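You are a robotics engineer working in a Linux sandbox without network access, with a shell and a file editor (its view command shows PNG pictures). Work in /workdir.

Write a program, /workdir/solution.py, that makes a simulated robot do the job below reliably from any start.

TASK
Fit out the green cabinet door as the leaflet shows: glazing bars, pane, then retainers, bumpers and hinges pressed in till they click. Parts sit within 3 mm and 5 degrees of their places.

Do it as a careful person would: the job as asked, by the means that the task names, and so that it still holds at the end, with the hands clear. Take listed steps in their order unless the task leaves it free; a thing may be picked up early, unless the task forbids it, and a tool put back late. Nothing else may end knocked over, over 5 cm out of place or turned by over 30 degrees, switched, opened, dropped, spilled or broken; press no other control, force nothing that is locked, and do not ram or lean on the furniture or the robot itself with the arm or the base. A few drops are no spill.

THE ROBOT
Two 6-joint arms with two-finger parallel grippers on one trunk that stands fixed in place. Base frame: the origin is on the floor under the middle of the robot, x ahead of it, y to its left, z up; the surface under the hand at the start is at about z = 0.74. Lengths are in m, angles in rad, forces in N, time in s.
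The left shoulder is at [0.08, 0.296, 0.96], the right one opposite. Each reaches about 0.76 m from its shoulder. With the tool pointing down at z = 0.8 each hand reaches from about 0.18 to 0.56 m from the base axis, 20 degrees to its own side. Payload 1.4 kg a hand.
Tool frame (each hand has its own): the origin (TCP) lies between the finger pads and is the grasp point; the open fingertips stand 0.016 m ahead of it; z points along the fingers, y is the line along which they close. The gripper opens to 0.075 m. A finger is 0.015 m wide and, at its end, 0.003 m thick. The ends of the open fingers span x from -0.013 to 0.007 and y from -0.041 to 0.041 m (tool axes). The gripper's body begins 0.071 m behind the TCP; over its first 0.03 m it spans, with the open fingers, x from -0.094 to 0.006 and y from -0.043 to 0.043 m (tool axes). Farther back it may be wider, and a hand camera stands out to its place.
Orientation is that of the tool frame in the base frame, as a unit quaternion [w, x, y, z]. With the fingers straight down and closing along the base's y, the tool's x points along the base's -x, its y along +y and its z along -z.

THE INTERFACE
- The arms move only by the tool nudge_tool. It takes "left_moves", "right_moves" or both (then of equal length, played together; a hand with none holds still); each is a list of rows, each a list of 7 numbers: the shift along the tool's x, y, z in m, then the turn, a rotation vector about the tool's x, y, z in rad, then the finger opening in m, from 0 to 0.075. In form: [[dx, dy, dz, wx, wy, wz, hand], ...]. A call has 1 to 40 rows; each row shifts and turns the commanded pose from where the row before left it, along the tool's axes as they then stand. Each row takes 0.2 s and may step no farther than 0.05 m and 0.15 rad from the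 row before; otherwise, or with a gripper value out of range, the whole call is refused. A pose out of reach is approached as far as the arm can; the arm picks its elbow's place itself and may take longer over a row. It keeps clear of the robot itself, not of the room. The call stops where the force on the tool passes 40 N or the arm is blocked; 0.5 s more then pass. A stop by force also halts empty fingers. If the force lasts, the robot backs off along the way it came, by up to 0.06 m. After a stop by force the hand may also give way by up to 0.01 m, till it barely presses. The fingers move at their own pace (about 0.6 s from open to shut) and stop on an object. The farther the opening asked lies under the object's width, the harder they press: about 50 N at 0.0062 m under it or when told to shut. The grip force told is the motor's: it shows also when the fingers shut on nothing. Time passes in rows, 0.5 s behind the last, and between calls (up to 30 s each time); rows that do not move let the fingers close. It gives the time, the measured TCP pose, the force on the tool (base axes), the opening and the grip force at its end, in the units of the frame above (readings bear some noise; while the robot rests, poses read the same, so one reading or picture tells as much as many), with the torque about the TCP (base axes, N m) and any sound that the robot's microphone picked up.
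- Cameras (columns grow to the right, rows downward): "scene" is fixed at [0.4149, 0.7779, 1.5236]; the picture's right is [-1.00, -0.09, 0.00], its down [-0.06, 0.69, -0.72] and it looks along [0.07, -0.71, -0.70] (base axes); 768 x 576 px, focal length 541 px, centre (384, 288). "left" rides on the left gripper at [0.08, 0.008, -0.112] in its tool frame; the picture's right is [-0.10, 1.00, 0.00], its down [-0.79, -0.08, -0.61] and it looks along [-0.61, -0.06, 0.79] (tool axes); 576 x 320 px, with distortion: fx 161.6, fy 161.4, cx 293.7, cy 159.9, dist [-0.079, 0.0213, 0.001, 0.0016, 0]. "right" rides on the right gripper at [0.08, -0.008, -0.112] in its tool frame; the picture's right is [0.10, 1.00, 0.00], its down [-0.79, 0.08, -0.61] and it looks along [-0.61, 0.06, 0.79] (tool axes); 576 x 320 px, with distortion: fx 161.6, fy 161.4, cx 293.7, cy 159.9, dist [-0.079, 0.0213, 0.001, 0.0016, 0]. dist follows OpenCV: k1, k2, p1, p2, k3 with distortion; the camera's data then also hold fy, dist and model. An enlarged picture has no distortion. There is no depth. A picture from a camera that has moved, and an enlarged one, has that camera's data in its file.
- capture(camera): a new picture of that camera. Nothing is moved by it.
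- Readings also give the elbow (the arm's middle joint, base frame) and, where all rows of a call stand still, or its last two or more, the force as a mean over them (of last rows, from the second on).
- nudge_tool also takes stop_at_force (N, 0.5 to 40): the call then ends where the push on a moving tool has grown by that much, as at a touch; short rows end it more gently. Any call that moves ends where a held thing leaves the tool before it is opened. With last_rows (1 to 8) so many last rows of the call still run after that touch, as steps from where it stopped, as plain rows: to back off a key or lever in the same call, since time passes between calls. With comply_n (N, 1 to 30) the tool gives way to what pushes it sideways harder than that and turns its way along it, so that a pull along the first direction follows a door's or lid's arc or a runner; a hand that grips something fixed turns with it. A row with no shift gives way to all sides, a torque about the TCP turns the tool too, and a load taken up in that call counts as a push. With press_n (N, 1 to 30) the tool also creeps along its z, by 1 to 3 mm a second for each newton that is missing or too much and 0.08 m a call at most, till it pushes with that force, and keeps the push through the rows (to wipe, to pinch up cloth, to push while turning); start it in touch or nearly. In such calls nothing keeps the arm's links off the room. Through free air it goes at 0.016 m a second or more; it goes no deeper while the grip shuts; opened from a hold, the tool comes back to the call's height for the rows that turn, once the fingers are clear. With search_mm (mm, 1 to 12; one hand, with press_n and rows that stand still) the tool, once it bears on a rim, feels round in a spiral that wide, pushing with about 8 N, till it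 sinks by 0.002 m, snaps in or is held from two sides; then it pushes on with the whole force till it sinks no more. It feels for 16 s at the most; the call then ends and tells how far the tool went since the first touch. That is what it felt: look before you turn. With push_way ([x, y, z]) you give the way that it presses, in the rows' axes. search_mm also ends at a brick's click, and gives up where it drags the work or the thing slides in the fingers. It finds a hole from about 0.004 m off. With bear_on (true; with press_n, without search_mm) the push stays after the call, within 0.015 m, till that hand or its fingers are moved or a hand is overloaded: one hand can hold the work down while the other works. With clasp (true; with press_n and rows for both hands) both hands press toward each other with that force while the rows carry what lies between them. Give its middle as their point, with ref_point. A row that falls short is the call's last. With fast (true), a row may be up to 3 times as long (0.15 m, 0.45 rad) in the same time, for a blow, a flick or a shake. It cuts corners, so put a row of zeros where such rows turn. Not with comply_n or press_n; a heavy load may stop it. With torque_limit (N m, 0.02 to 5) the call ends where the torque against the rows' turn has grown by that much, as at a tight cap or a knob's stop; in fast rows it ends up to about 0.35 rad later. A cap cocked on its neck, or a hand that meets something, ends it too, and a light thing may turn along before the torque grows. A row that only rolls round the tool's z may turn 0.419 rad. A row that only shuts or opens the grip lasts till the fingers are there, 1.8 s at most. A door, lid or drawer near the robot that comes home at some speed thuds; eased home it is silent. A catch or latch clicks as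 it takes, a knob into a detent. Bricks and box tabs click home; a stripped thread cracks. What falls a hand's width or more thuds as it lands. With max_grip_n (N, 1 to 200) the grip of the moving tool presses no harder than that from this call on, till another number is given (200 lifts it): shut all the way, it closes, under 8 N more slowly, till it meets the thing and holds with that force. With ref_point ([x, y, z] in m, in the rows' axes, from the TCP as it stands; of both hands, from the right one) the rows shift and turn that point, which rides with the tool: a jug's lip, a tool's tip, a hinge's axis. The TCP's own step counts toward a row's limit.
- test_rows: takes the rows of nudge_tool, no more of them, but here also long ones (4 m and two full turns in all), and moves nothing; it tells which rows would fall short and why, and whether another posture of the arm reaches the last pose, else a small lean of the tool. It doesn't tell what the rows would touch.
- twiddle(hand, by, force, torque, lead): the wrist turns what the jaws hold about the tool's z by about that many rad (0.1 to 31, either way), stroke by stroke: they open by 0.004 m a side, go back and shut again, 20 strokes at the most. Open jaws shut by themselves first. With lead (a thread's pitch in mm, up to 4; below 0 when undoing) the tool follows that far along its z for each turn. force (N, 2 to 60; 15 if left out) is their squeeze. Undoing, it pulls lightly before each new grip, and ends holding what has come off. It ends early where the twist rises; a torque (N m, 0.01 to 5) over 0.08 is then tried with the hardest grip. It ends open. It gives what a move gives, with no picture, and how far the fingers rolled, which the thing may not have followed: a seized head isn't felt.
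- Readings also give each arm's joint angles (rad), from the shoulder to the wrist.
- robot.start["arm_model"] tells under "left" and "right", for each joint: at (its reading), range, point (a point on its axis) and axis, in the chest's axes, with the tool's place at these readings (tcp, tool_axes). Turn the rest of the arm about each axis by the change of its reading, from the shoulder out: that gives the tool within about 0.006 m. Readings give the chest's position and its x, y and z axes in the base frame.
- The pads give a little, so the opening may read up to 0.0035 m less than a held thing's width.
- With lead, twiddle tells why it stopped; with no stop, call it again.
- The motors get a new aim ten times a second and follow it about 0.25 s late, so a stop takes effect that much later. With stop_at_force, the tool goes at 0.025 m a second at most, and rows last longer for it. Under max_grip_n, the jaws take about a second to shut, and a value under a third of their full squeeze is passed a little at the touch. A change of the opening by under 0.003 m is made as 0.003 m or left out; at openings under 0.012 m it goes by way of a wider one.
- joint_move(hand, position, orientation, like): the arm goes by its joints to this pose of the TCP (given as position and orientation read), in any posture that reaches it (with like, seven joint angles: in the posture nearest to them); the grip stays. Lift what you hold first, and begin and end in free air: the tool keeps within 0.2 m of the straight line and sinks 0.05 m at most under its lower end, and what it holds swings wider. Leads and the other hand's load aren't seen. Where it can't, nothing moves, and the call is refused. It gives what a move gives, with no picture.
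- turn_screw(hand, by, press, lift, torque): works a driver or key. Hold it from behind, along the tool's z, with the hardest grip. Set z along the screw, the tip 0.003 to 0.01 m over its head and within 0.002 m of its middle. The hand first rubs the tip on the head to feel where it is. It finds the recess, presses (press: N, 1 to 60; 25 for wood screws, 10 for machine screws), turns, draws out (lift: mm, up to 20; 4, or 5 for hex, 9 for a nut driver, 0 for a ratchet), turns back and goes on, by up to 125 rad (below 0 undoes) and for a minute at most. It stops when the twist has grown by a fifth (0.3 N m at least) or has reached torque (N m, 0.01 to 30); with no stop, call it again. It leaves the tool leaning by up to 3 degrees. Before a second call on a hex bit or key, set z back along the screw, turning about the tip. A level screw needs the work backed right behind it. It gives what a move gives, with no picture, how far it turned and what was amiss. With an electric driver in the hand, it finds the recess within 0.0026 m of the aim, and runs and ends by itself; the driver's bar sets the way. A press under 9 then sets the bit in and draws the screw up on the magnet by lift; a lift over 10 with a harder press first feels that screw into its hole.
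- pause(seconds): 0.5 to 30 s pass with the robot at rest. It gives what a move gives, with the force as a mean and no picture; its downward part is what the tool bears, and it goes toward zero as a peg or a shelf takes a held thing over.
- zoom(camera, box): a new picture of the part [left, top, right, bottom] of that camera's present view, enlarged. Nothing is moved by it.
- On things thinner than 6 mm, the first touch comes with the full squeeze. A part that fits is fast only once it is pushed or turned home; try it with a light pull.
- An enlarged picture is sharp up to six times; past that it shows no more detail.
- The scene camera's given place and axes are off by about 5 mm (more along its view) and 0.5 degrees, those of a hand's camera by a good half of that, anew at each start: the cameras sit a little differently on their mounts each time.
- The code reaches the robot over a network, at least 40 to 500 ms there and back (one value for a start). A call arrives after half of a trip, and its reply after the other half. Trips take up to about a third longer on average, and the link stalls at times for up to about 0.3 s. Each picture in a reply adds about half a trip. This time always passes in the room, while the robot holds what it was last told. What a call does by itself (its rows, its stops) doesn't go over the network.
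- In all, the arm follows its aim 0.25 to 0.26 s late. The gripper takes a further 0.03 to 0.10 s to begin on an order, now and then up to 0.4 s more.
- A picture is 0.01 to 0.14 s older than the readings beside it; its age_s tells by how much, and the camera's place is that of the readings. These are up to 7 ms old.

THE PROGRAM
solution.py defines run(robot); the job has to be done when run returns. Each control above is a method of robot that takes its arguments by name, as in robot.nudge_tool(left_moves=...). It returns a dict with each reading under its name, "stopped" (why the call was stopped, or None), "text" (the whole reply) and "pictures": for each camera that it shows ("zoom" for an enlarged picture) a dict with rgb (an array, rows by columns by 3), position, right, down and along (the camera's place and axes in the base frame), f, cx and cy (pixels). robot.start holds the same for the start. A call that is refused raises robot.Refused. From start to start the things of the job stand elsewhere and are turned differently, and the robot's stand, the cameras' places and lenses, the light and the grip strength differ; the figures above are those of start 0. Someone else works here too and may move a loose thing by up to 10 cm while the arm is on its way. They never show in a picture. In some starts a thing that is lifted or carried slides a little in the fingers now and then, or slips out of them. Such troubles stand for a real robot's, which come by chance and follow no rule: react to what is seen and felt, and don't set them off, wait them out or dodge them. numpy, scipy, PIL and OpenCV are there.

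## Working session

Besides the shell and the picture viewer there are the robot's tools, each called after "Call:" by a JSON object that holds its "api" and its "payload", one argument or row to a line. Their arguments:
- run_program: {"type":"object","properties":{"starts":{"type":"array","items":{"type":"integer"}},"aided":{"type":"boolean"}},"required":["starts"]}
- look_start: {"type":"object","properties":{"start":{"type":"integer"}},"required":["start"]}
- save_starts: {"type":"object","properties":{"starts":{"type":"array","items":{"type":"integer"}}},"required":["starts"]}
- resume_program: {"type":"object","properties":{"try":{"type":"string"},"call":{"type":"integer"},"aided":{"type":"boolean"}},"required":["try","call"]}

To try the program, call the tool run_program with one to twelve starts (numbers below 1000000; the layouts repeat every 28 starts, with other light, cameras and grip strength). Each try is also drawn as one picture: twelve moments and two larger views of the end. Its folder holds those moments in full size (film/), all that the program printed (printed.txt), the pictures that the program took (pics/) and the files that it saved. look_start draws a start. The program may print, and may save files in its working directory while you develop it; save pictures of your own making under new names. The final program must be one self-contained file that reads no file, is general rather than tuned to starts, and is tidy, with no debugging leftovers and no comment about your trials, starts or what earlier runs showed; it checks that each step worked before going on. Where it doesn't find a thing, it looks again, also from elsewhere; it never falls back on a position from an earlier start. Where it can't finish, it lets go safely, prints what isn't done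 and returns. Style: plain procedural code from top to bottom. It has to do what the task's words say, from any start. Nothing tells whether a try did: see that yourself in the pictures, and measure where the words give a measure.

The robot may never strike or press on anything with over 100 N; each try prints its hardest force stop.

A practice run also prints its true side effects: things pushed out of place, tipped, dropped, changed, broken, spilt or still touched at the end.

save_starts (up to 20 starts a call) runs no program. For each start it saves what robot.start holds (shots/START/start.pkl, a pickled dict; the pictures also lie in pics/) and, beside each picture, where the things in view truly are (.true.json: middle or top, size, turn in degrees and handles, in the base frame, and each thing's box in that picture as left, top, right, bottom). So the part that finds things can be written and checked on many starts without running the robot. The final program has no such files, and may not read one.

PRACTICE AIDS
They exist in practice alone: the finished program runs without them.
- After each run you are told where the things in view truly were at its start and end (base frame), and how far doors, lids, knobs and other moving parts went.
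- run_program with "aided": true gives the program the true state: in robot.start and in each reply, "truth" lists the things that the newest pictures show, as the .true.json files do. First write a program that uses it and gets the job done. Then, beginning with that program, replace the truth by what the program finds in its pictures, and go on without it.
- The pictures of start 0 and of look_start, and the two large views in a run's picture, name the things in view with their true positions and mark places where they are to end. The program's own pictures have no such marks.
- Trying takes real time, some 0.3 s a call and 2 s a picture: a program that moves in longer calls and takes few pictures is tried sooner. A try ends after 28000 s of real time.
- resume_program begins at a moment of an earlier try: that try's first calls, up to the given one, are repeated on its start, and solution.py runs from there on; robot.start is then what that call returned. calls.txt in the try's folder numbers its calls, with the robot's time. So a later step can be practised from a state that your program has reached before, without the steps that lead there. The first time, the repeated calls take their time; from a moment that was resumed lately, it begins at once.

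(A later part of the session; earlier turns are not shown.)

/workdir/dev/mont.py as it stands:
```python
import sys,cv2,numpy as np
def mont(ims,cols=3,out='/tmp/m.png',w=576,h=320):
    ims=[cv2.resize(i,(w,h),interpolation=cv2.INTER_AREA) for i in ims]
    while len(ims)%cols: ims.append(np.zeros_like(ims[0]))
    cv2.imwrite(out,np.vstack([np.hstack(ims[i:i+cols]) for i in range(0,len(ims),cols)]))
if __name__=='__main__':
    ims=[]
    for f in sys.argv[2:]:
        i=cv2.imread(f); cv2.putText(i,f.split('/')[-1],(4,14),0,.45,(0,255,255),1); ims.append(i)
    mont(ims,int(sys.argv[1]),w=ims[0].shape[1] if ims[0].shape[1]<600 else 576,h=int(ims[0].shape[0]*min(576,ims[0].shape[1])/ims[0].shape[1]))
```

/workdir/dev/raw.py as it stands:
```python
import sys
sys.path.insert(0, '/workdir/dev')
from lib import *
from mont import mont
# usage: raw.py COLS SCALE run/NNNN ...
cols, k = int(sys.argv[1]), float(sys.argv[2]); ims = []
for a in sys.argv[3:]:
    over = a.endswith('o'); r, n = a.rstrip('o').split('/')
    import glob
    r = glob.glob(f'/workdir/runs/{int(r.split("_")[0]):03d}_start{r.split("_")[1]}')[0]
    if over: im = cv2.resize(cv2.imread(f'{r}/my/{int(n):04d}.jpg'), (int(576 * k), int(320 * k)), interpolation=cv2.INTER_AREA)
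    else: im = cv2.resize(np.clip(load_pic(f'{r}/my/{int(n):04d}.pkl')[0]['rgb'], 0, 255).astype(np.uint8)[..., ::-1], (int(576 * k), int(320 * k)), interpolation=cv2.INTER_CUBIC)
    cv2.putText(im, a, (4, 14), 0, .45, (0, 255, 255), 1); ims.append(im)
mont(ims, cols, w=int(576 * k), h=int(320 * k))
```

```bash
cd /workdir; cat src/d_see.py src/e_look.py
```

```text
# ---------------------------------------------------------------- matching shapes to pictures

WOOD_RGB = np.array([175.0, 130.0, 78.0])


def project(picture, points):
    return points[..., :2] / np.maximum(points[..., 2:], 1e-3) * picture['f'] + picture['centre']


def rays(picture, pixels):
    return np.c_[(pixels - picture['centre']) / picture['f'], np.ones(len(pixels))]


def appearance(rgb):
    level = np.log(rgb + 6)
    return np.stack([1 - (level[..., 0] - level[..., 2]) / 0.77, level[..., 1] - np.log(136)], -1)


def entry(solid, eye, directions):
    """How far along each ray it enters the convex solid."""
    planes = solid['planes']
    rate = planes[:, :3] @ directions.T
    rate[rate == 0] = 1e-12
    t = -(planes[:, :3] @ eye + planes[:, 3])[:, None] / rate
    near, far = np.where(rate < 0, t, 0).max(0), np.where(rate > 0, t, np.inf).min(0)
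    if 'round' in solid:
        off = eye[:2] - solid['round'][:2]
        a, b = directions[:, 0] ** 2 + directions[:, 1] ** 2 + 1e-12, directions[:, :2] @ off
        root = np.sqrt(np.maximum(b * b - a * (off @ off - solid['round'][2] ** 2), 0))
        near, far = np.maximum(near, (-b - root) / a), np.minimum(far, (-b + root) / a)
    return np.where((near < far) & (near > 0), near, np.inf)


def cast(bodies, directions):
    """Depth and look of what each ray meets. A body is a shape and its pose before the camera."""
    depth, look = np.full(len(directions), np.inf), np.full(len(directions), WOOD)
    for shape, T in bodies:
        eye, local = inv(T)[:3, 3], directions @ T[:3, :3]
        for solid in shape:
            t = entry(solid, eye, local)
            hit = np.flatnonzero(t < depth)
            on_top = eye[2] + t[hit] * local[hit, 2] > solid['corners'][-1, 2] - 2e-5
            if solid['look'] == GREEN:
                # A painted side that is seen at a glancing angle mirrors what lies behind it.
                face = (solid['planes'] @ np.c_[eye + t[hit, None] * local[hit], np.ones(len(hit))].T).argmax(0)
                shows = on_top | (np.abs(local[hit, face % 3]) > 0.1 * np.linalg.norm(local[hit], axis=1))
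                hit, on_top = hit[shows], on_top[shows]
            look[hit] = np.where(on_top, solid['look'], SIDE_LOOK.get(solid['look'], solid['look']))
            depth[hit] = t[hit]
    return depth, look


def outline(shape, eye):
    """Points along all edges of a shape, and the edges' directions there."""
    points, tangents = [], []
    for solid in shape:
        lines = list(solid['lines'])
        if 'round' in solid:
            x, y, r, low, high = solid['round']
            a = np.linspace(0, 2 * np.pi, int(2 * np.pi * r / (0.5 * MM)), endpoint=False)
            for z in (low, high):
                points.append(np.c_[x + r * np.cos(a), y + r * np.sin(a), np.full(len(a), z)])
                tangents.append(np.c_[-np.sin(a), np.cos(a), 0 * a])
            toward = np.arctan2(eye[1] - y, eye[0] - x)
            aside = np.arccos(min(1, r / np.hypot(eye[0] - x, eye[1] - y)))
            for b in (toward - aside, toward + aside):
                lines.append([np.array([x + r * np.cos(b), y + r * np.sin(b), z]) for z in (low, high)])
        for p, q in lines:
            count = int(np.linalg.norm(q - p) / (0.7 * MM)) + 1
            points.append(p + np.outer((np.arange(count) + 0.5) / count, q - p))
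            tangents.append(np.tile((q - p) / np.linalg.norm(q - p), (count, 1)))
    return np.vstack(points), np.vstack(tangents)


def visible_edges(picture, shape, T, others):
    """The edge points that show in the picture: point, pixel, normal and the looks on both sides."""
    points, tangents = outline(shape, inv(T)[:3, 3])
    seen = apply(T, points)
    pixels = project(picture, seen)
    size = np.array(picture['rgb'].shape[1::-1])
    keep = (seen[:, 2] > 0.02) & (pixels > 6).all(1) & (pixels < size - 7).all(1)
    points, seen, pixels = points[keep], seen[keep], pixels[keep]
    along = project(picture, seen + 1e-5 * tangents[keep] @ T[:3, :3].T) - pixels
    along /= np.linalg.norm(along, axis=1)[:, None] + 1e-12
    bodies = [(shape, T)] + others
    cells = np.c_[pixels // 4, seen[:, 2] // 0.003, np.arctan2(along[:, 1], along[:, 0]) % np.pi // 0.5]
    keep = np.unique(cells @ [1, 1e3, 1e6, 1e9], return_index=True)[1]
    keep = keep[cast(bodies, rays(picture, pixels[keep]))[0] > seen[keep, 2] - 0.7 * MM]
    points, pixels, normals = points[keep], pixels[keep], along[keep, ::-1] * [1, -1]
    beside = np.vstack([pixels + k * normals for k in (-2.5, -0.15, 0.15, 2.5)])
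    look = cast(bodies, rays(picture, beside))[1].reshape(4, -1)
    keep = (look[0] == look[1]) & (look[2] == look[3]) & (look[1] != look[2]) & (look < HAND).all(0)
    return points[keep], pixels[keep], normals[keep], look[1, keep], look[2, keep]


def find_edges(picture, pixels, normals, inner, outer, reach):
    """How far along its normal each edge really lies, and whether it was found at all."""
    s = np.arange(-reach - 3, reach + 3.01, 0.5)
    profile = 0
    for k in (-1.2, 0, 1.2):
        at = ((pixels + k * normals[:, ::-1] * [1, -1])[:, None] + s[:, None] * normals[:, None]).astype(np.float32)
        strip = cv2.remap(picture['rgb'], at[..., 0], at[..., 1], cv2.INTER_CUBIC, borderMode=cv2.BORDER_REPLICATE)
        profile = profile + strip / 3
    profile = np.maximum(profile, 0)
    looks = appearance(profile)
    before, after = looks[:, :-10], looks[:, 10:]
    inner, outer = LOOKS[inner][:, None], LOOKS[outer][:, None]
    wanted = (outer - inner)[..., :2]
    telling = wanted / (outer ** 2 + inner ** 2)[..., 2:]
    step = ((after - before) * telling).sum(2) / (wanted * telling).sum(2)
    unlike = (((after - outer[..., :2]) / outer[..., 2:]) ** 2
              + ((before - inner[..., :2]) / inner[..., 2:]) ** 2).sum(2) / 6
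    change = profile[:, 8:] - profile[:, :-8]
    slope = ((profile[:, 6:-2] + profile[:, 5:-3] - profile[:, 3:-5] - profile[:, 2:-6]) * change).sum(2)
    slope /= np.linalg.norm(change, axis=2) + 1
    middle = slope[:, 1:-1]
    peak = (middle >= slope[:, :-2]) & (middle > slope[:, 2:]) & (middle > 6) & (step > 0.25)
    score = peak * np.minimum(step, 1) * np.sqrt(np.abs(middle)) / (1 + unlike) / (1 + 0.5 * (s[5:-5] / reach) ** 2)
    i, j = np.arange(len(pixels)), score.argmax(1) + 1
    a, b, c = slope[i, j - 1], slope[i, j], slope[i, j + 1]
    return s[j + 4] + 0.25 * (c - a) / np.maximum(2 * b - a - c, 1e-6), score.max(1) > 0


def match(pictures, shape, guess, spread, others, reaches, riders=(), start=None):
    """Fit a shape's pose before the camera to its edges in pictures taken from one place.

    spread is the guess's uncertainty along the shape's axes, others are bodies that stay put and riders
    bodies that move with it. Gives the pose, the share of edges that agree (of all, and of those that
    run in the worst direction), their count and a score.
    """
    T = guess if start is None else start
    prior = np.diag(1 / np.square(spread)) if np.ndim(spread) == 1 else np.linalg.inv(spread)
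    for reach in reaches:
        found, expected = [np.zeros((0, 7))], np.zeros((2, 2))
        for picture in pictures:
            around = list(others) + [(rider, T @ place) for rider, place in riders]
            points, pixels, normals, inner, outer = visible_edges(picture, shape, T, around)
            if len(points):
                offset, ok = find_edges(picture, pixels, normals, inner, outer, reach)
                edges = pixels + offset[:, None] * normals
                picture['dbg'][id(shape)] = (pixels, edges, ok)  #D
                slack = np.maximum(1, picture['f'] * 0.22 * MM / apply(T, points)[:, 2:])
                found.append(np.c_[points, rays(picture, edges)[:, :2], normals * picture['f'] / slack][ok])
                expected += normals.T @ normals
        points, edges, normals = np.split(np.vstack(found), [3, 5], axis=1)
        if len(points) < 6:
            return dict(pose=T, share=0.0, weakest=0.0, count=0, score=0.0)
        for scale in np.geomspace(reach, max(reach / 6, 0.6), 8):
            seen = apply(T, points)
            miss = ((edges - seen[:, :2] / seen[:, 2:]) * normals).sum(1)
            pull = np.c_[normals, -(normals * seen[:, :2]).sum(1) / seen[:, 2]] / seen[:, 2:] @ T[:3, :3]
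            J = np.c_[pull, np.cross(points, pull)]
            weight = 1 / (1 + (miss / scale) ** 2) ** 2 / max(scale, 1.5) ** 2
            info = J.T @ (J * weight[:, None]) + prior
            T = moved(T, np.linalg.solve(info, J.T @ (weight * miss) + prior @ between(T, guess)))
    agreeing, away = normals[np.abs(miss) < 1.5], between(T, guess)
    agreeing /= np.linalg.norm(agreeing, axis=1)[:, None]
    count, share = len(agreeing), len(agreeing) / np.trace(expected)
    weakest = np.linalg.eigvals(np.linalg.solve(expected + np.eye(2), agreeing.T @ agreeing)).real.min()
    score = count * np.sqrt(share) * np.exp(-0.07 * np.sqrt(away @ prior @ away))
    return dict(pose=T, share=share, weakest=weakest, count=count, score=score)


def best_of(fits):
    return max(fits, key=lambda fit: fit['score'])


def search(pictures, shape, fit, guess, spread, others, reaches, steps, riders=()):
    """Try to better a fit by matching anew from poses that lie some steps off it."""
    for step in steps:
        for sign in (1, -1):
            start = moved(fit['pose'], sign * np.array(step))
            fit = best_of([fit, match(pictures, shape, guess, spread, others, reaches, riders, start)])
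    return fit


def surface_map(picture, kind):
    """1 where a pixel has the colour of that kind of surface."""
    rgb = cv2.GaussianBlur(picture['rgb'], (0, 0), 0.7)
    cool, bright = np.moveaxis(appearance(rgb), -1, 0)
    green = np.log((rgb[..., 1] + 6) / (rgb[..., 0] + 6))
    masks = {GREEN: (cool > 0.6) & (cool < 2) & (bright < -0.4) & (green > 0.1),
             BLUE: (cool > 1.9) & (rgb[..., 2] > 1.2 * rgb[..., 1]),
             WHITE: (cool > 0.55) & (cool < 1.3) & (bright > 0.05),
             GREY: (cool > 0.7) & (cool < 1.6) & (bright > -0.9) & (bright < 0.2) & (green < 0.14),
             METAL: (cool > 0.5) & (cool < 1.4) & (bright > -0.5)}
    return masks[kind].astype(np.float32)


def candidates(picture, camera, shape, kind, level, yaws, hidden, cell, count):
    """Likely poses of a shape that stands on the table, from a top view of its colour at one level."""
    half = int(0.5 / cell)
    ground = (np.mgrid[-half:half + 1, -half:half + 1].T * cell).reshape(-1, 2)
    ahead = camera[:2, 2] / np.linalg.norm(camera[:2, 2])
    ground = ground + camera[:2, 3] + 0.2 * ahead
    pixels = project(picture, apply(inv(camera), np.c_[ground, np.full(len(ground), level)]))
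    pixels = pixels.reshape(2 * half + 1, -1, 2).astype(np.float32)
    evidence = 2 * surface_map(picture, kind) - 1
    height, width = evidence.shape
    coarse = np.mgrid[1:width:4, 1:height:4].T
    covered = np.isfinite(cast(hidden, rays(picture, coarse.reshape(-1, 2)))[0]).reshape(coarse.shape[:2])
    evidence[cv2.resize(covered.astype(np.uint8), (width, height), interpolation=cv2.INTER_NEAREST) > 0] = 0
    top_view = cv2.remap(evidence, pixels[..., 0], pixels[..., 1], cv2.INTER_LINEAR)
    solids = [solid for solid in shape if solid['look'] == kind]
    radius = int(max(np.linalg.norm(s['corners'][:, :2], axis=1).max() for s in solids) / cell) + 7
    grid = (np.mgrid[-radius:radius + 1, -radius:radius + 1].T * cell).reshape(-1, 2)
    best, best_yaw = np.full(top_view.shape, -1.0), np.zeros(top_view.shape)
    for yaw in yaws:
        local = np.c_[grid @ rot([0, 0, yaw])[:2, :2], np.full(len(grid), -1e3)]
        inside = np.isfinite(cast([(solids, flat(0, 0, -1e3))], local)[0]).reshape(2 * radius + 1, -1)
        distance = cv2.distanceTransform((~inside).astype(np.uint8), cv2.DIST_L2, 3)
        rim = (distance > 2) & (distance < 6)
        score = cv2.filter2D(top_view, -1, (inside / inside.sum() - rim / rim.sum()).astype(np.float32) / 2)
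        best_yaw[score > best], best = yaw, np.maximum(best, score)
    found = []
    while len(found) < count and best.max() > 0.3:
        row, column = np.unravel_index(best.argmax(), best.shape)
        found.append((flat(*ground[row * (2 * half + 1) + column], 0, best_yaw[row, column]), best.max()))
        cv2.circle(best, (int(column), int(row)), 12, -1, -1)
    return found


# ---------------------------------------------------------------- looking

def snap(hand, window):
    """An enlarged picture of a window of the hand's camera, balanced on the table's colour."""
    reply = hand['robot'].zoom(camera=hand['name'], box=[float(k) for k in window])
    listen(hand, reply)
    shot = reply['pictures']['zoom']
    sample = shot['rgb'][::4, ::4].reshape(-1, 3) + 1.0
    wood = sample[(sample[:, 0] > 1.5 * sample[:, 2]) & (sample[:, 0] > sample[:, 1]) & (sample[:, 0] > 70)]
    if len(wood) > 0.15 * len(sample):
        hand['gain'] = WOOD_RGB / np.median(wood, axis=0)
    picture = dict(rgb=(shot['rgb'] * hand['gain']).astype(np.float32), f=shot['f'],
                   centre=np.array([shot['cx'], shot['cy']]) - 0.5)
    note_picture(hand, picture, shot)  #D
    return picture


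def whole_view(hand):
    height, width = hand['lens']['rgb'].shape[:2]
    return snap(hand, [0, 0, width, height])


def survey_view(hand):
    """The part of the view that shows what lies under the hand."""
    height, width = hand['lens']['rgb'].shape[:2]
    return snap(hand, [width / 4, 0, 3 * width / 4, height / 2])


def close_up(hand, points, margin):
    """A picture of just these points of the door's frame, with a margin in pixels."""
    lens = hand['lens']
    size = np.array(lens['rgb'].shape[1::-1])
    seen = apply(inv(camera(hand)), np.atleast_2d(points))
    seen[:, 2] = np.maximum(seen[:, 2], np.maximum(0.02, np.linalg.norm(seen[:, :2], axis=1) / 2.2))
    K = np.array([[lens['f'], 0, lens['cx']], [0, lens['fy'], lens['cy']], [0, 0, 1]])
    pixels = cv2.projectPoints(seen, np.zeros(3), np.zeros(3), K, np.array(lens['dist'], float))[0][:, 0]
    low, high = np.clip(pixels.min(0) - margin, 0, size), np.clip(pixels.max(0) + margin, 0, size)
    half = size / 2 * np.clip(((high - low) / size).max(), 1 / 6, 1)
    middle = np.clip((low + high) / 2, half, size - half)
    return snap(hand, np.clip(np.r_[middle - half, middle + half], 0, np.r_[size, size]))


def own_bodies(hand):
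    """The gripper and what it holds, as its camera sees them."""
    T = inv(hand['mount'])
    held = hand['held']
    return [(gripper_shape(hand['width']), T)] + ([(held['kind']['shape'], T @ held['pose'])] if held else [])


def sight_door(hand, fitted, pictures, spread=(0.003, 0.012), reaches=(9, 5, 3, 2), learn=False):
    """Correct the hand's idea of its pose by the door in these pictures."""
    view, others = camera(hand), own_bodies(hand)
    covariance = spread_about(view[:3, 3], np.repeat(spread, 3))
    fit = best_of(match(pictures, DOOR, inv(view), covariance, others, reaches[k:], fitted) for k in (0, 1))
    if fit['share'] < 0.8 and spread[0] > 0.01:
        steps = np.eye(6)[:2] * 1.5 * spread[0]
        fit = search(pictures, DOOR, fit, inv(view), covariance, others, reaches[1:], steps, fitted)
    seen = inv(fit['pose']) @ inv(hand['mount'])
    log('  door', round(fit['share'], 2), fit['count'], gap(tool(hand), seen) * 1e3)  #D
    if fit['share'] < (0.68 if learn else 0.45) or fit['count'] < 80:
        return False
    if learn:
        hand['sightings'].append((links(hand), seen))
        calibrate(hand)
    hand['fix'] = gap(modelled(hand, links(hand), hand['errors']), seen)
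    return True


def fingertip_pixels(pictures):
    """The two fingertips, which stay dark in all pictures while the room behind them changes."""
    first = pictures[0]
    brightest = 0
    for picture in pictures:
        shift = np.c_[np.eye(2), first['centre'] - picture['centre']]
        brightest = np.maximum(brightest, cv2.warpAffine(picture['rgb'][..., 0], shift, first['rgb'].shape[1::-1],
                                                         borderMode=cv2.BORDER_REPLICATE))
    brightest = cv2.GaussianBlur(brightest, (0, 0), 0.8)
    dark = brightest < (np.percentile(brightest, 4) + np.median(brightest)) / 2
    labels = cv2.connectedComponents(cv2.morphologyEx(dark.astype(np.uint8), cv2.MORPH_OPEN, np.ones((3, 3))))[1]
    touching = np.bincount(labels[-3], minlength=3)
    tips = []
    for label in np.argsort(-touching[1:])[:2] + 1:
        rows, columns = np.nonzero(labels == label)
        if touching[label] < 20 or np.ptp(columns[rows < rows.min() + 12]) > 22:
            return None
        tips.append([columns[rows < rows.min() + 4].mean(), rows.min() - 0.5])
    return np.array(sorted(tips))


def place_camera(hand, pictures):
    """Find the camera's true place on the gripper from where it sees the open fingertips."""
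    tips = fingertip_pixels(pictures)
    if tips is None:
        return False
    directions = rays(pictures[0], tips) @ hand['mount'][:3, :3].T
    across = [np.eye(3) - np.outer(d, d) / (d @ d) for d in directions]
    ends = [FINGERTIP + [0, s * (hand['width'] / 2 + 1.3 * MM), 0] for s in (-1, 1)]
    place = np.linalg.solve(sum(across), sum(A @ end for A, end in zip(across, ends)))
    log('mount', tips.ravel(), (place - hand['mount'][:3, 3]) @ hand['mount'][:3, :3] * 1e3, [round(float(np.linalg.norm(A @ (end - place))) * 1e3, 2) for A, end in zip(across, ends)])  #D
    if np.linalg.norm(place - hand['mount'][:3, 3]) > 0.04 or np.linalg.norm(across[0] @ (ends[0] - place)) > 0.001:
        return False
    change = flat(*(hand['mount'][:3, 3] - place))
    hand['mount'] = pose(hand['mount'][:3, :3], place)
    hand['sightings'] = [(q, T @ change) for q, T in hand['sightings']]
    return True


def fit_door(hand, picture):
    """The best fit of the door anywhere in a picture, or None."""
    eye, others, spread, fits = camera(hand), own_bodies(hand), [0.04] * 3 + [0.12] * 3, []
    steps = np.diag([0.025, 0.025, 0.02, 0, 0, 0.15])[[1, 0, 5, 2, 1, 0]]
    for place, _ in candidates(picture, eye, DOOR, GREEN, TOP * MM, np.radians(range(0, 180, 12)), others, 0.005, 2):
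        guess = inv(eye) @ place
        fits.append(match([picture], DOOR, guess, spread, others, (20, 12, 8, 5, 3, 2)))
    if not fits:
        return None
    fit = best_of(fits)
    fit = search([picture], DOOR, fit, fit['pose'], spread, others, (12, 8, 5, 3, 2), steps)
    fits = [match([picture], DOOR, fit['pose'] @ flat(0, 0, 0, turn), spread, others, (5, 3, 2)) for turn in (0, np.pi)]
    log('door fits', [(round(f['share'], 2), f['count']) for f in fits])  #D
    return best_of(fits)


def find_door(hand):
    """Look for the door from above and make its frame the hand's frame."""
    for view in ((0.40, 0.06, 1.0, -30, 12), (0.36, 0.10, 0.96, -20, 20),
                 (0.42, 0.2, 1.0, -50, 20), (0.40, 0.3, 1.0, 0, 15)):
        travel(hand, from_base(hand, *view))
        fit = fit_door(hand, whole_view(hand))
        if fit and fit['share'] > 0.72 and fit['count'] > 200:
            door = camera(hand) @ fit['pose']
            hand['base'] = inv(flat(door[0, 3], door[1, 3], 0, yaw_of(door))) @ hand['base']
            hand['sightings'].append((links(hand), inv(fit['pose']) @ inv(hand['mount'])))
            calibrate(hand)
            return
    raise Trouble('the door was not found')


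def get_bearings(hand):
    """Find the door, then learn the arm's errors and its camera's place from several views of it."""
    def fingertips():
        x, y = hand['lens']['cx'], hand['lens']['cy']
        return snap(hand, [x - 90, y - 62, x + 90, y + 38])

    hand['grip'], fingers = OPEN, []
    for view in ((0.32, 0.42, 0.98, 10, 0), (0.34, 0.33, 0.94, 0, 0), (0.30, 0.22, 0.92, 0, 0)):
        travel(hand, from_base(hand, *view))
        fingers.append(fingertips())
    find_door(hand)
    views = ((0.40, 0.08, 0.88, -25, 12), (0.47, 0.06, 0.88, -75, 30), (0.43, 0.03, 0.86, 0, 33),
             (0.50, 0.02, 0.88, -35, 47), (0.40, 0.14, 0.92, -50, 35))
    placed = False
    for k, view in enumerate(views + views):
        if k >= len(views) and placed and len(hand['sightings']) >= 4:
            break
        travel(hand, from_base(hand, *view))
        pictures = [whole_view(hand)]
        if sight_door(hand, [], pictures, (0.015, 0.05), (16, 10, 6, 3)):
            pictures.append(close_up(hand, [[x, y, 0.02] for x in (-0.02, 0.13) for y in (-0.12, 0.12)], 0))
            sight_door(hand, [], pictures, reaches=(4, 3, 2), learn=True)
        if not placed:
            fingers.append(fingertips())
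            placed = place_camera(hand, fingers)
    if not placed or len(hand['sightings']) < 4:
        raise Trouble('the %s hand could not get its bearings' % hand['name'])
    calibrate(hand)
    log('errors', hand['errors'] * 1e3, 'door in base', inv(moved(hand['base'], hand['errors'][:6]))[:3, 3] * 1e3)  #D
    for q, T in hand['sightings']: log('  res', gap(modelled(hand, q, hand['errors']), T) * 1e3)  #D


def park(hand):
    goal = from_base(hand, 0.32, 0.42, 0.98, 25, 10)
    if np.linalg.norm(gap(tool(hand), goal)[:3]) > 0.03:
        travel(hand, goal)
```

```bash
cd /workdir; cat src/g_fit.py src/h_run.py
```

```text
# ---------------------------------------------------------------- fitting

def misfit(hand, target, points):
    """How far these points of the held part are from their places, along the target's axes."""
    return apply(inv(target) @ held_pose(hand), points) - points


def look_over(hand, target, fitted):
    """Correct the hand's pose by the door, and the held part's pose by what shows of it."""
    check_hold(hand)
    corners = hand['held']['kind']['corners']
    near = np.clip(corners, [-1, -0.035, 0], [0.03, 0.035, 1])
    points = np.r_[apply(held_pose(hand), near), apply(raised(target, 0.012), near)]
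    pictures = [whole_view(hand), close_up(hand, points, 6)]
    sight_door(hand, fitted, pictures)
    sight_held(hand, pictures[1:], fitted)
    log('  at', between(target, held_pose(hand)) * 1e3, 'truth', true_part(hand['held']['kind']['name'], held_pose(hand)[:3, 3]), 'est', apply(held_pose(hand), centre_of(hand['held']['kind'])) * 1e3, round(np.degrees(lean_of(held_pose(hand)))))  #D


def watch(hand, target, points, fitted):
    """The misfit of these points by a new picture."""
    sight_door(hand, fitted, [whole_view(hand)], (0.002, 0.008), (5, 3, 2))
    return misfit(hand, target, points)


def push(hand, target, point, force):
    """The load with which a point of the held part pushes with a force, along the target's axes."""
    return load_for(hand, apply(hand['held']['pose'], point), target[:3, :3] @ force)


def lean(hand, place, load):
    """Ease the held part toward a place against what it touches."""
    q = reach(hand, holding_at(hand, place))
    aim = q + load + (DEAD_BAND + BACKLASH) * np.clip((q - links(hand)) / 0.002, -1, 1)
    if not play(hand, np.linspace(hand['aim'], aim, 7)[1:]):
        raise Trouble('the %s arm was stopped' % hand['name'])
    check_hold(hand)


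def land(hand, place, point, fitted, target, above=0.016):
    """Hover over a place, look, and set this point of the held part down on it."""
    hover(hand, holding_at(hand, raised(place, above)))
    look_over(hand, target, fitted)
    come_down(hand, holding_at(hand, place), apply(hand['held']['pose'], point), above - 0.004, 0.004)


def work_in(hand, target, fitted, point, depth, weight, spots, stance):
    """Rub a point of the held part to and fro under a light weight, from spot to spot, till it has sunk to the depth.

    stance gives the part's place and any further load for the point's height and the number of the rub.
    """
    free = np.abs(spots).max(0) > 0
    spots, spot, way, grade, gentle, level = list(np.array(spots) * MM), None, np.zeros(2), 0, 0.75, np.inf
    for rub in range(20):
        off = watch(hand, target, point, fitted)
        log('  work', grade * way, off * 1e3, true_part(hand['held']['kind']['name'], held_pose(hand)[:3, 3]))  #D
        aside = np.linalg.norm(off[:2] * free)
        if hand['clicked'] or off[2] < depth or aside > 0.01:
            return hand['clicked'] or aside < 0.004
        ahead = 0 if spot is None else way @ (spot - off[:2])
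        if off[2] < level - 0.0015:
            grade = 0
        elif ahead > 0 and grade < 1.9:
            grade = max(grade + 0.25, gentle)
        elif spots:
            spot = -MM * unit(off[:2] * free) if spot is None else spots.pop(0)
            gentle *= 0.6 if ahead < -0.002 else 1
            way, grade = unit((spot - off[:2]) * free), gentle
        else:
            break
        level = off[2]
        place, load = stance(max(level - 0.002, 0), rub if grade else 0)
        lean(hand, place, load + push(hand, target, point, weight * np.r_[grade * way, -1 + 0.6 * max(grade - 1, 0)]))
    return False


def seat_bar(hand, target, fitted):
    """Near end first: slide it into its notch and draw it against the rebate, then swing the far end into its own."""
    kind = hand['held']['kind']
    far, middle = np.array([kind['corners'][:, 0].max(), 0, 0]), np.zeros(3)
    near, spots, on_top = -far, [(0, 2), (0, -2.5), (0, 4), (0, -4)], kind['name'] == 'short bar'

    def lying(x, near_height, far_height):
        return tipped(target, near, [x, 0, near_height], [0, (near_height - far_height) / (2 * far[0]), 0])

    def near_down(height, rub):
        return lying(-0.001, height, 0.026), push(hand, target, near, [-0.8, 0, 0])

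    def far_down(height, rub):
        if on_top and height < 0.0115:
            return lying(0, 0.012 - height, height), push(hand, target, near, [3 * (-1) ** rub * (rub > 0), 0, -1.3])
        return lying(0, 0, height), push(hand, target, near, [-0.7, 0, -2.2])

    land(hand, lying(0.0028, 0.012, 0.026), near, fitted, target)
    if not work_in(hand, target, fitted, near, 0.003, 2.2, spots, near_down):
        return False
    for draw in (2, 3.5, 5):
        if misfit(hand, target, near)[0] > 0.0018:
            lean(hand, lying(0, 0, 0.026), push(hand, target, near, [-draw, 0, -1]))
            watch(hand, target, near, fitted)
            log('  draw', misfit(hand, target, near) * 1e3)  #D
    if misfit(hand, target, near)[0] > 0.004:
        return False
    if not work_in(hand, target, fitted, far, 0.0085 if on_top else 0.003, 0.1 / far[0], spots, far_down):
        return False
    if on_top:
        # The bar now lies level on the long one: shake it in its play till their laps meet.
        for x, y in ((0, 0), (3, 3), (3, -3), (-3, -3), (-3, 3), (4.5, 4.5), (4.5, -4.5), (-4.5, -4.5), (-4.5, 4.5)):
            if misfit(hand, target, kind['grip'])[2] > 0.0025:
                lean(hand, raised(target, 0.002), push(hand, target, middle, [x, y, -2.2]))
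                watch(hand, target, middle, fitted)
                log('  shake', x, y, *misfit(hand, target, np.array([near, far])) * 1e3, true_part('bar', target[:3, 3]))  #D
    else:
        # The short bars come down tipped, which shifts their laps outward: leave this bar on the far side of its play.
        lean(hand, target, push(hand, target, kind['grip'], -UP) + push(hand, target, middle, [0, 2.5, 0]))
    for weight in (3, 7):
        lean(hand, target, push(hand, target, kind['grip'], -weight * UP))
        off = watch(hand, target, np.array([near, far, kind['grip']]), fitted)
        log('  seated', *off * 1e3, true_part('bar', target[:3, 3]))  #D
        if off[:2, 2].max() < 0.004 and off[2, 2] < 0.0024:
            return True
    return False


def seat_pane(hand, target, fitted):
    """One corner first: draw it into the rebate's corner, then lower the rest."""
    corners = np.array([[-129, 79, 0], [-129, -79, 0], [129, 79, 0], [129, -79, 0]]) * MM
    inward, tip = np.array([-1, 1, 0]), np.array([-0.04, -0.025, 0])
    land(hand, tipped(target, corners[0], -0.004 * inward, tip), corners[0], fitted, target, 0.025)
    log('  landed', *misfit(hand, target, corners) * 1e3)  #D
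    for force in (0.9, 1.7, 2.4):
        load = push(hand, target, corners[0], force * inward - 1.1 * UP)
        lean(hand, tipped(target, corners[0], 0.001 * inward, tip), load)
        log('  drawn', *misfit(hand, target, corners) * 1e3)  #D
    for turn in (0, 0.015, -0.015, 0):
        load = push(hand, target, corners[0], (2 if turn else 1) * inward) + push(hand, target, np.zeros(3), -2.6 * UP)
        lean(hand, tipped(target, corners[0], 0.001 * inward, [0, 0, turn]), load)
        log('  level', *misfit(hand, target, corners) * 1e3)  #D
    lean(hand, target, push(hand, target, np.zeros(3), -2.6 * UP))
    off = watch(hand, target, corners, fitted)
    log('  seen', *off * 1e3, true_part('pane', target[:3, 3]))  #D
    return off[:, 2].max() < 0.0035


def seat_peg(hand, target, fitted):
    """Lower a retainer, bumper or hinge into its hole, as far as it goes freely."""
    foot, rim = np.zeros(3), TOP * MM - target[2, 3]
    spots = [(2.5, 0), (-2.5, 0), (0, 2), (0, -2), (4.5, 0), (-4.5, 0)]

    def upright(height, rub):
        return target @ flat(0, 0, height, 0.025 * np.sin(rub * np.pi / 2)), 0

    held = hand['held']
    land(hand, target @ flat(*held['allowance'], rim), foot, fitted, target, 0.012)
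    held['allowance'] = np.clip(held['allowance'] - 0.5 * misfit(hand, target, foot)[:2], -0.003, 0.003)
    return work_in(hand, target, fitted, foot, rim / 2, 2, spots, upright)


def pulse(hand, q, point):
    """From the angles q, press a point of the tool down in short pulses of growing force until something clicks."""
    load = load_for(hand, point, -UP)
    per_newton = gap(chain(hand, q)[0], chain(hand, q + load)[0])
    step = min(0.042 / np.linalg.norm(per_newton[:3]), 0.13 / np.linalg.norm(per_newton[3:]))
    for force in (16, 23, 30, 37, 44, 51):
        if hand['clicked']:
            return
        # A soft arm that bears hard for long counts as blocked, so the harder pulses are the quicker ones.
        fast = force > 25
        ramp = np.linspace(1, force, int(force / step / (3 if fast else 1)) + 2)
        if not play(hand, [q + load * f for f in np.r_[ramp, ramp[::-1]]], fast):
            reset_aim(hand, q)
        log('  press', round(force), len(ramp), gap(tool_at(hand, q), tool(hand)) * 1e3, hand['width'], true_part(DBG.get('part', 'x'), tool(hand)[:3, 3]))  #D
        if hand['held']:
            check_hold(hand)


def press_home(hand, target, fitted):
    """Press the held part into its hole."""
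    off = watch(hand, target, np.zeros(3), fitted)
    point = apply(hand['held']['pose'], hand['held']['kind']['grip'][2] * UP)
    pulse(hand, reach(hand, raised(tool(hand), -off[2])), point)


def press_top(hand, kind, target, fitted):
    """Press on top of a part that stands in its hole, with the tips of the shut fingers."""
    head = kind['corners'][kind['corners'][:, 2] == kind['corners'][:, 2].max()]
    kind = dict(kind, grip=head.mean(0) + [-0.0015, 0, 0.0025])
    target = facing(hand, kind, target)
    tilt = choose_tilt(hand, kind, [target], 29)
    if tilt is None:
        raise Trouble('the %s is out of reach' % kind['name'])
    goal = grasp_of(kind, target, tilt)
    set_grip(hand, 0.0)
    travel(hand, raised(goal, CARRY))
    for _ in range(4):
        hover(hand, raised(goal, 0.012))
        sight_door(hand, fitted, [whole_view(hand)])
        come_down(hand, goal, FINGERTIP, 0.008, 0.004)
        sight_door(hand, fitted, [whole_view(hand)], (0.002, 0.008), (5, 3, 2))
        miss = apply(inv(target) @ tool(hand), FINGERTIP) - kind['grip']
        log('  top', kind['name'], round(np.degrees(tilt)), miss * 1e3); close_up(hand, apply(target, head), 12)  #D
        if np.linalg.norm(miss[:2]) < 0.0025:
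            pulse(hand, links(hand), FINGERTIP)
            break
    rise(hand, 0.035)


def let_go(hand):
    """Take the load off, open the fingers and rise clear."""
    opening = hand['held']['kind']['opening'] if hand['held'] else max(hand['grip'], 0.03)
    play(hand, [hand['q']])
    hand['held'] = None
    set_grip(hand, opening)
    if abs(tool(hand)[2, 1]) > 0.5:
        # One finger of a rolled hand lies under the part, and has to be drawn out lengthwise.
        glide(hand, tool(hand) @ flat(0, 0, -0.03), 0.004)
    rise(hand, 0.035)


def put_back(hand):
    """Return the held part to where it was taken from."""
    source = hand['held']['source']
    rise(hand, max(CARRY - held_pose(hand)[2, 3], 0.01))
    carry(hand, source)
    hover(hand, holding_at(hand, raised(source, 0.02)))
    come_down(hand, holding_at(hand, source), FINGERTIP, 0.014, 0.002)
    let_go(hand)


def shows_in_place(hand, kind, target, fitted):
    pictures = [whole_view(hand), close_up(hand, apply(target, kind['corners']), 12)]
    sight_door(hand, fitted + [(kind['shape'], target)], pictures)
    spread = [0.001, 0.001, 0.001, 0.003, 0.003, 0.01 if len(kind['yaws']) > 1 else 1e-4]
    fit = match(pictures[1:], kind['shape'], inv(camera(hand)) @ target, spread, surroundings(hand, fitted), (5, 3, 2))
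    off = between(target, camera(hand) @ fit['pose'])
    log('INSPECT', kind['name'], round(fit['share'], 2), round(fit['weakest'], 2), fit['count'], off * 1e3, true_part(kind['name'], target[:3, 3]))  #D
    return fit['share'] > 0.45 and np.linalg.norm(off[:3]) < 0.003


# ---------------------------------------------------------------- the job

STAGE = flat(-0.105, 0.07, TOP * MM)  # a spot on the door's near rail that both hands reach
ASIDE = flat(-0.185, 0, 0, -np.pi / 2)  # a spot on the table before the door, where a bar can be gripped anew
RAIL = flat(-0.105, 0.147, TOP * MM, -0.12)  # a spot on the end rail, where a bar juts out and can be rolled
NEAR = flat(-0.165, 0.305, 0.0255, -np.pi / 2)  # a spot so near the left arm that its fingers can point backward


def take_turn(hands, name):
    """One hand works at a time, while the other waits at its side."""
    park(hands['right' if name == 'left' else 'left'])
    return hands[name]


def set_down(hand, kind, place, spot, fitted):
    """Move a part to a spot from which it can be taken on."""
    pick(hand, kind, place, spot, fitted)
    carry(hand, spot)
    land(hand, spot, np.zeros(3), fitted, spot, 0.012)
    lean(hand, spot, push(hand, np.eye(4), kind['grip'], -UP))
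    log('  set', between(spot, held_pose(hand)) * 1e3, hand['reply'][hand['name'] + '_wrist_force']); whole_view(hand)  #D
    if between(spot, held_pose(hand))[2] > 0.015:
        raise Trouble('the %s did not come down on its spot' % kind['name'])
    hand['door_first'] = over_door(spot)
    let_go(hand)
    whole_view(hand); log('STAGED', spot[:3, 3] * 1e3, true_part(kind['name'], spot[:3, 3]))  #D
    rise(hand, 0.06)
    return spot


def roll_back(hand, kind, place, turns, fitted):
    """Undo a quarter turn of a bar: set it on its edge, past the tipping point, then take it to the table."""
    kind = dict(kind, grip=np.array([-58, 0, 3]) * MM, opening=0.03, proof=0.2, may_sink=np.inf)
    on_edge = tipped(RAIL, np.array([0, 0.007, 0]), 0, [np.radians(-63), 0, 0])
    set_down(hand, rolled(kind, turns), place, on_edge, fitted)
    return set_down(hand, rolled(dict(kind, may_tilt=False), turns - 1), RAIL @ flat(0, 0.013, 0), ASIDE, fitted)


def fetch_bar(hand, kind, target, fitted):
    """Find a loose bar, and see that it lies the right way up where the hand can take it to the target."""
    sorts = [(rolled(kind, turns), 0) for turns in (0, 1, 3, 2)]
    sorts.insert(0 if hand['door_first'] else len(sorts), (kind, 0.018))
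    _, place = find(hand, sorts, fitted)
    if askew(kind, place):
        place = set_down(hand, dict(kind, may_sink=np.inf), place, ASIDE, fitted)
    for _ in range(7):
        turns = turns_of(hand, kind, place, fitted) if hand['wary'] else 0
        if turns:
            place = roll_back(hand, kind, place, turns, fitted)
        elif choose_grasp(hand, kind, place, target, kind['leans'][:1]) is None:
            return set_down(hand, kind, place, ASIDE, fitted)
        else:
            return place
    raise Trouble('the %s does not lie the right way up' % kind['name'])


def look_at_stage(hand, fitted):
    """The place of a hinge that stands on or near the stage, or None. It is as pale as the pane, so only edges tell."""
    travel(hand, from_base(hand, *DOOR_VIEWS[0]))
    pictures = [survey_view(hand)]
    sight_door(hand, fitted, pictures, (0.005, 0.02), (12, 8, 5, 3))
    kind = dict(KINDS['hinge'], shape=hinge_shape(GLASS, HOLE))
    guesses = [STAGE @ flat(x, y, 0, yaw) for x in (0, 0.025) for y in (-0.02, 0, 0.02) for yaw in (-0.3, 0, 0.3)]
    fit = best_of(sight_part(hand, kind, guess, pictures, fitted, (16, 12, 8, 5, 3, 2)) for guess in guesses)
    log('STAGE LOOK', round(fit['share'], 2), fit['count'], fit['pose'][:3, 3] * 1e3, true_part('hinge', STAGE[:3, 3]))  #D
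    return fit['pose'] if fit['share'] > 0.6 else None


def draw_near(hand, kind, place, fitted):
    """Pinch the near side of a toppled hinge that is too far off for its proper grip, and draw it toward the arm."""
    out = outward(hand, place[:3, 3])
    turn = out - yaw_of(place)
    kind = dict(kind, grip=rot([0, 0, turn]) @ [8, -13.7 * np.sin(turn), -4.5] * MM, turn=turn)
    tilt = choose_tilt(hand, kind, [place], kind['leans'][0])
    if tilt is None:
        raise Trouble('the %s is out of reach' % kind['name'])
    set_grip(hand, OPEN)
    travel(hand, raised(grasp_of(kind, place, tilt), CARRY))
    for height in kind['looks']:
        place = look_again(hand, kind, place, tilt, height, fitted)
    come_down(hand, grasp_of(kind, place, tilt), FINGERTIP, 0.02, 0.0005)
    start = flat(*apply(place, kind['grip']), out)
    log('DRAW', place[:3, 3] * 1e3, round(np.degrees(yaw_of(place))), round(np.degrees(tilt)), apply(inv(start) @ tool(hand), FINGERTIP) * 1e3, true_part('hinge', place[:3, 3])); whole_view(hand)  #D
    set_grip(hand, 0.0)
    whole_view(hand); log('DRAW shut', hand['width'], true_part('hinge', place[:3, 3]))  #D
    glide(hand, start @ leaning([-0.08, 0, 0.015], 0, tilt - 0.26), 0.008)
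    whole_view(hand); log('DRAWN', hand['width'], true_part('hinge', place[:3, 3])); DBG.get('hook', id)((start, tilt))  #D
    set_grip(hand, OPEN)
    rise(hand, CLEAR - start[2, 3])


def fetch_hinge(hand, fitted):
    """Find a loose hinge. A far one is first brought to the stage in a high grip, in which the tool can lean farther.
    One that has toppled is brought near by its flange, taken by its arm with the fingers pointing backward, and swung
    upright."""
    kind, toppled = KINDS['hinge'], KINDS['toppled hinge']
    place = look_at_stage(hand, fitted) if hand['door_first'] else None
    if place is None:
        sorts = [(kind, 0), (toppled, 0)][::-1 if hand['mishaps'] % 3 == 2 else 1]
        sorts.insert(0 if hand['door_first'] else len(sorts), (TOPPLED_ON_DOOR, TOP * MM))
        kind, place = find(hand, sorts, fitted)
    if kind['name'] == 'hinge':
        tilt = choose_tilt(hand, kind, [place], kind['leans'][0])
        if tilt is not None and tilt < np.radians(48 if hand['mishaps'] else 54):
            return place
        return set_down(hand, dict(kind, grip=np.array([8, 0, 58]) * MM, leans=(70, 60)), place, STAGE, fitted)
    for _ in range(3):
        if over_door(place) or choose_grasp(hand, kind, place, NEAR, kind['leans']):
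            break
        draw_near(hand, kind, place, fitted)
        _, place = find(hand, [(kind, 0)], fitted)
    set_down(hand, kind, place, NEAR, fitted)
    kind = dict(toppled, grip=np.array([60, 0, -15.5]) * MM, leeway=np.array([6, 4, 3]) * MM, width=0.02, opening=0.04,
                leans=(-16,))
    set_down(hand, kind, NEAR, STAGE @ inv(TOPPLED), fitted)
    return STAGE


def fetch(hand, kind, target, fitted):
    """The place of a loose part that rests ready to be picked up."""
    if kind['colour'] == GREEN:
        return fetch_bar(hand, kind, target, fitted)
    if kind['name'] == 'hinge':
        return fetch_hinge(hand, fitted)
    return find(hand, [(kind, 0), (kind, TOP * MM)], fitted)[1]


def stand_clear(hands):
    """Empty the hands and bring them up to a safe height. A part that is not yet fast goes back where it was."""
    for hand in hands.values():
        if hand['held'] and not hand['clicked']:
            put_back(hand)
        elif hand['grip'] == 0:
            let_go(hand)
        height = apply(tool(hand), FINGERTIP)[2]
        if height < CLEAR - 0.015:
            rise(hand, CLEAR - height)


def put_in(hand, kind, place, target, fitted):
    """Take a part from its place and set it in the door, pressing home those that click."""
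    seat = {GREEN: seat_bar, BLUE: seat_pane}.get(kind['colour'], seat_peg)
    target = facing(hand, kind, target)
    if place is None:
        place = fetch(hand, kind, target, fitted)
    pick(hand, kind, place, target, fitted)
    carry(hand, target)
    checkpoint('carried%d' % len(fitted), *DBG['hands'].values(), target, fitted)  #D
    for _ in range(8 if seat is seat_peg else 4):
        if seat(hand, target, fitted) or hand['clicked']:
            break
        log('AGAIN')  #D
    else:
        raise Trouble('the %s would not go in' % kind['name'])
    if seat is seat_peg:
        press_home(hand, target, fitted)
    let_go(hand)
    if not hand['clicked'] and not shows_in_place(hand, kind, raised(target, 0.0015 * (seat is seat_peg)), fitted):
        raise Trouble('the %s does not show in its place' % kind['name'])


def fit_part(hands, name, kind, target, fitted):
    """Put a part in and make it fast, trying again after a mishap. False if it is in but has not clicked."""
    for hand in hands.values():
        hand.update(clicked=False, door_first=False, mishaps=0)
    staged, placed, presses = None, False, 0
    DBG['part'] = kind['name']  #D
    for _ in range(10):
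        try:
            stand_clear(hands)
            fast = any(hand['clicked'] for hand in hands.values()) or placed and kind['colour'] in (GREEN, BLUE)
            if fast or presses == 3:
                log('DONE', kind['name'], true_part(kind['name'], target[:3, 3]))  #D
                fitted.append((kind['shape'], target))
                checkpoint('done%d' % len(fitted), hands['left'], hands['right'], fitted)  #D
                return fast
            if placed:
                log('PRESS AGAIN')  #D
                presses += 1
                press_top(take_turn(hands, 'left' if target[1, 3] > 0.05 else 'right'), kind, target, fitted)
            elif name == 'right' and kind['name'] == 'hinge' and staged is None:
                left = take_turn(hands, 'left')
                place = fetch_hinge(left, fitted)
                staged = place if place is STAGE else set_down(left, kind, place, STAGE, fitted)
            else:
                put_in(take_turn(hands, name), kind, staged, target, fitted)
                placed = True
        except Trouble as trouble:
            log('TROUBLE', trouble, [true_part(kind['name'], np.array(t['centre']) - [0.535, -0.05, 0.74]) for t in DBG.get('truth', []) if kind['name'].split()[-1] in t['name']])  #D
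            log('  where', ' < '.join(f.name for f in __import__('traceback').extract_tb(trouble.__traceback__)[::-1]), [h['q'] * 1e3 for h in hands.values()]); checkpoint('trouble%d' % DBG['calls'], *hands.values(), fitted)  #D
            print('Trying again: %s.' % trouble)
            staged = None
            for hand in hands.values():
                hand.update(mishaps=hand['mishaps'] + 1, wary=True)
    raise Trouble('the %s could not be fitted' % kind['name'])


STEPS = ([('left', 'long bar', flat(0, 0, NOTCH * MM, -np.pi / 2))]
         + [('left', 'short bar', flat(0, y * MM, NOTCH * MM)) for y in SHORT_BARS]
         + [('right', 'pane', flat(0, 0, LEDGE * MM, np.pi / 2))]
         + [('left', 'retainer', flat(x * MM, y * MM, 0.012)) for x, y in RETAINER_HOLES]
         + [('left', 'bumper', flat(x * MM, y * MM, 0.0115)) for x, y in BUMPER_HOLES]
         + [(name, 'hinge', flat(x * MM, y * MM, 0.010)) for name, (x, y) in zip(('right', 'left'), CUPS)])


def run(robot):
    hands = {name: make_hand(robot, name) for name in ('left', 'right')}
    DBG['hands'] = hands  #D
    fitted = []
    try:
        for name in ('right', 'left'):
            get_bearings(take_turn(hands, name))
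        for name, part, target in STEPS:
            if not fit_part(hands, name, KINDS[part], target, fitted):
                print('Not done: a %s is in its hole but did not click.' % part)
        log('FINISHED')  #D
    except (Trouble, robot.Refused) as trouble:
        log('CRASH', __import__('traceback').format_exc()[-400:])  #D
        print('Stopped: %s. Not done: %s.' % (trouble, ', '.join(part for _, part, _ in STEPS[len(fitted):])))
    for _ in range(3):
        try:
            stand_clear(hands)
            for hand in hands.values():
                park(hand)
            break
        except (Trouble, robot.Refused) as trouble:
            print('The hands are not clear: %s.' % trouble)
```

```bash
cd /workdir; sed -n 25,145p runs/078_start156/log.txt | grep -v "cand\|  part" | cut -c1-200; ls runs/078_start156/my | head -80; cat dev/e38.py
```

```text
651/1010s FOUND [211.5 390.2] -33 true [215.6 386.7] -35 False
658/1025s  hover [-0.4 -2.3 14.5 -8.3 -3.5 4.1]
664/1036s DRAW [217.4 388.8 25.6] -35 57 [-2.3 0.5 -1.8] 248 364 17 y-125 t94
667/1037s DRAW shut 0.0118 247 345 19 y-180 t90
669/1041s DRAWN 0.0118 167 343 19 y-178 t90
671/1047s HARNESS put 0.18 0.444 48
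679/1060s FOUND [187.9 469.9] -45 true [189.2 463.9] -41 False
684/1072s  hover [-3. 1.6 11.1 -9.9 -4.7 -0.2]
685/1072s TROUBLE the toppled hinge is no longer where it was ['219 438 17 y-131 t94']
691/1084s FOUND [190. 466.9] -45 true [189.2 463.9] -41 False
704/1110s DRAW [189. 468.5 25.3] -43 53 [3.3 -0.6 6.8] 219 438 17 y-131 t94
707/1111s DRAW shut 0.001 200 428 19 y-168 t91
709/1115s DRAWN 0.001 108 414 19 y-171 t90
716/1126s FOUND [98.7 451.5] -85 true [94.5 449.8] -79 False
719/1134s  travel lead [-4.9 29.7 -27.6 11.3 1.7 6.6]
727/1147s DRAW [98.2 453.1 23. ] -83 32 [0.8 0.3 -0.6] 102 411 17 y-169 t94
730/1149s DRAW shut 0.0127 104 404 20 y-166 t88
732/1152s DRAWN 0.0127 19 390 32 y-169 t89
734/1160s HARNESS put 0.15 0.444 52
742/1172s FOUND [145.9 443. ] -30 true [144.5 440.1] -29 True
752/1190s DRAW [144.4 443.7 25.3] -29 42 [-0.3 -0.2 0.6] 179 421 17 y-119 t94
755/1192s DRAW shut 0.0125 155 398 23 y-168 t86
757/1196s DRAWN 0.0125 62 385 21 y-170 t87
759/1202s HARNESS put 0.145 0.381 52
760/1204s TROUBLE a pose is out of reach ['197 374 17 y-121 t93']
760/1204s TROUBLE a pose is out of reach ['197 374 17 y-121 t93']
0647.jpg
0647.pkl
0649.jpg
0649.pkl
0651.jpg
0651.pkl
0657.jpg
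0657.pkl
0659.jpg
0659.pkl
0665.jpg
0665.pkl
0667.jpg
0667.pkl
0669.jpg
0669.pkl
0677.jpg
0677.pkl
0679.jpg
0679.pkl
0685.jpg
0685.pkl
0689.jpg
0689.pkl
0691.jpg
0691.pkl
0697.jpg
0697.pkl
0699.jpg
0699.pkl
0705.jpg
0705.pkl
0707.jpg
0707.pkl
0709.jpg
0709.pkl
0714.jpg
0714.pkl
0716.jpg
0716.pkl
0722.jpg
0722.pkl
0724.jpg
0724.pkl
0728.jpg
0728.pkl
0730.jpg
0730.pkl
0732.jpg
0732.pkl
0739.jpg
0739.pkl
0741.jpg
0741.pkl
0748.jpg
0748.pkl
0750.jpg
0750.pkl
0753.jpg
0753.pkl
0755.jpg
0755.pkl
0757.jpg
0757.pkl

_fit_part = fit_part
def hinges():
    return [true_part('hinge', np.array(t['centre']) - [0.535, -0.05, 0.74]) for t in DBG['truth'] if 'hinge' in t['name']]
def topple(hand, place, rng, fitted):
    kind = dict(KINDS['hinge'], grip=np.array([8, 0, 58]) * MM, leans=(68,))
    y, yaw = rng.uniform(0.33, 0.46), -rng.uniform(0.25, 1.0)
    for x in np.arange(0.21, 0.05, -0.01):
        spot = flat(x, y, 0, yaw)
        k = dict(kind, grip=np.array([-22, 0, 72]) * MM, turn=-yaw * 0.6)
        end = spot @ flat(0.06, 0, -0.008)
        tilt = choose_tilt(hand, k, [spot, end], 29)
        if choose_grasp(hand, kind, place, spot, (68,)) and tilt is not None: break
    set_down(hand, kind, place, spot, fitted)
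    glide(hand, drawn_in(hand, raised(grasp_of(k, spot @ flat(-0.015, 0, 0), tilt), 0.05)))
    set_grip(hand, 0.0)
    glide(hand, grasp_of(k, spot, tilt))
    glide(hand, grasp_of(k, end, tilt))
    set_grip(hand, 0.03)
    rise(hand, 0.1)
    travel(hand, from_base(hand, *TABLE_VIEWS[2])); whole_view(hand)
    log('DROPPED', spot[:2, 3] * 1e3, round(np.degrees(yaw)), hinges())
def fit_part(hands, name, kind, target, fitted):
    hand = hands['left']
    if len(fitted) == 11:
        rng = np.random.default_rng(int(abs(hand['q'][0]) * 1e9))
        stand_clear(hands); take_turn(hands, 'left'); hand.update(mishaps=0, door_first=False, clicked=False)
        place = fetch_hinge(hand, fitted)
        for trial in range(3):
            try:
                topple(hand, place, rng, fitted)
            except Trouble as t:
                log('HARNESS', t, hinges()); break
            checkpoint('toppled%d' % trial, *hands.values(), fitted)
            hand['door_first'] = True
            for k in range(4):
                try:
                    hand['mishaps'] = k + 1; stand_clear(hands)
                    place = fetch_hinge(hand, fitted)
                    log('RESULT', place[:3, 3] * 1e3, hinges()); break
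                except Trouble as t:
                    log('TROUBLE', t, hinges())
            else:
                raise Trouble('test over')
        global fetch
        _fetch = fetch
        def fetch(h, *a):
            h['door_first'] = True
            return _fetch(h, *a)
    return _fit_part(hands, name, kind, target, fitted)
```

```bash
cd /workdir; python3 dev/raw.py 3 0.6 78_156/665 78_156/667 78_156/669 78_156/705 78_156/707 78_156/709 78_156/728 78_156/730 78_156/732 78_156/685o 78_156/753 78_156/755
```

```text
(no output)
```

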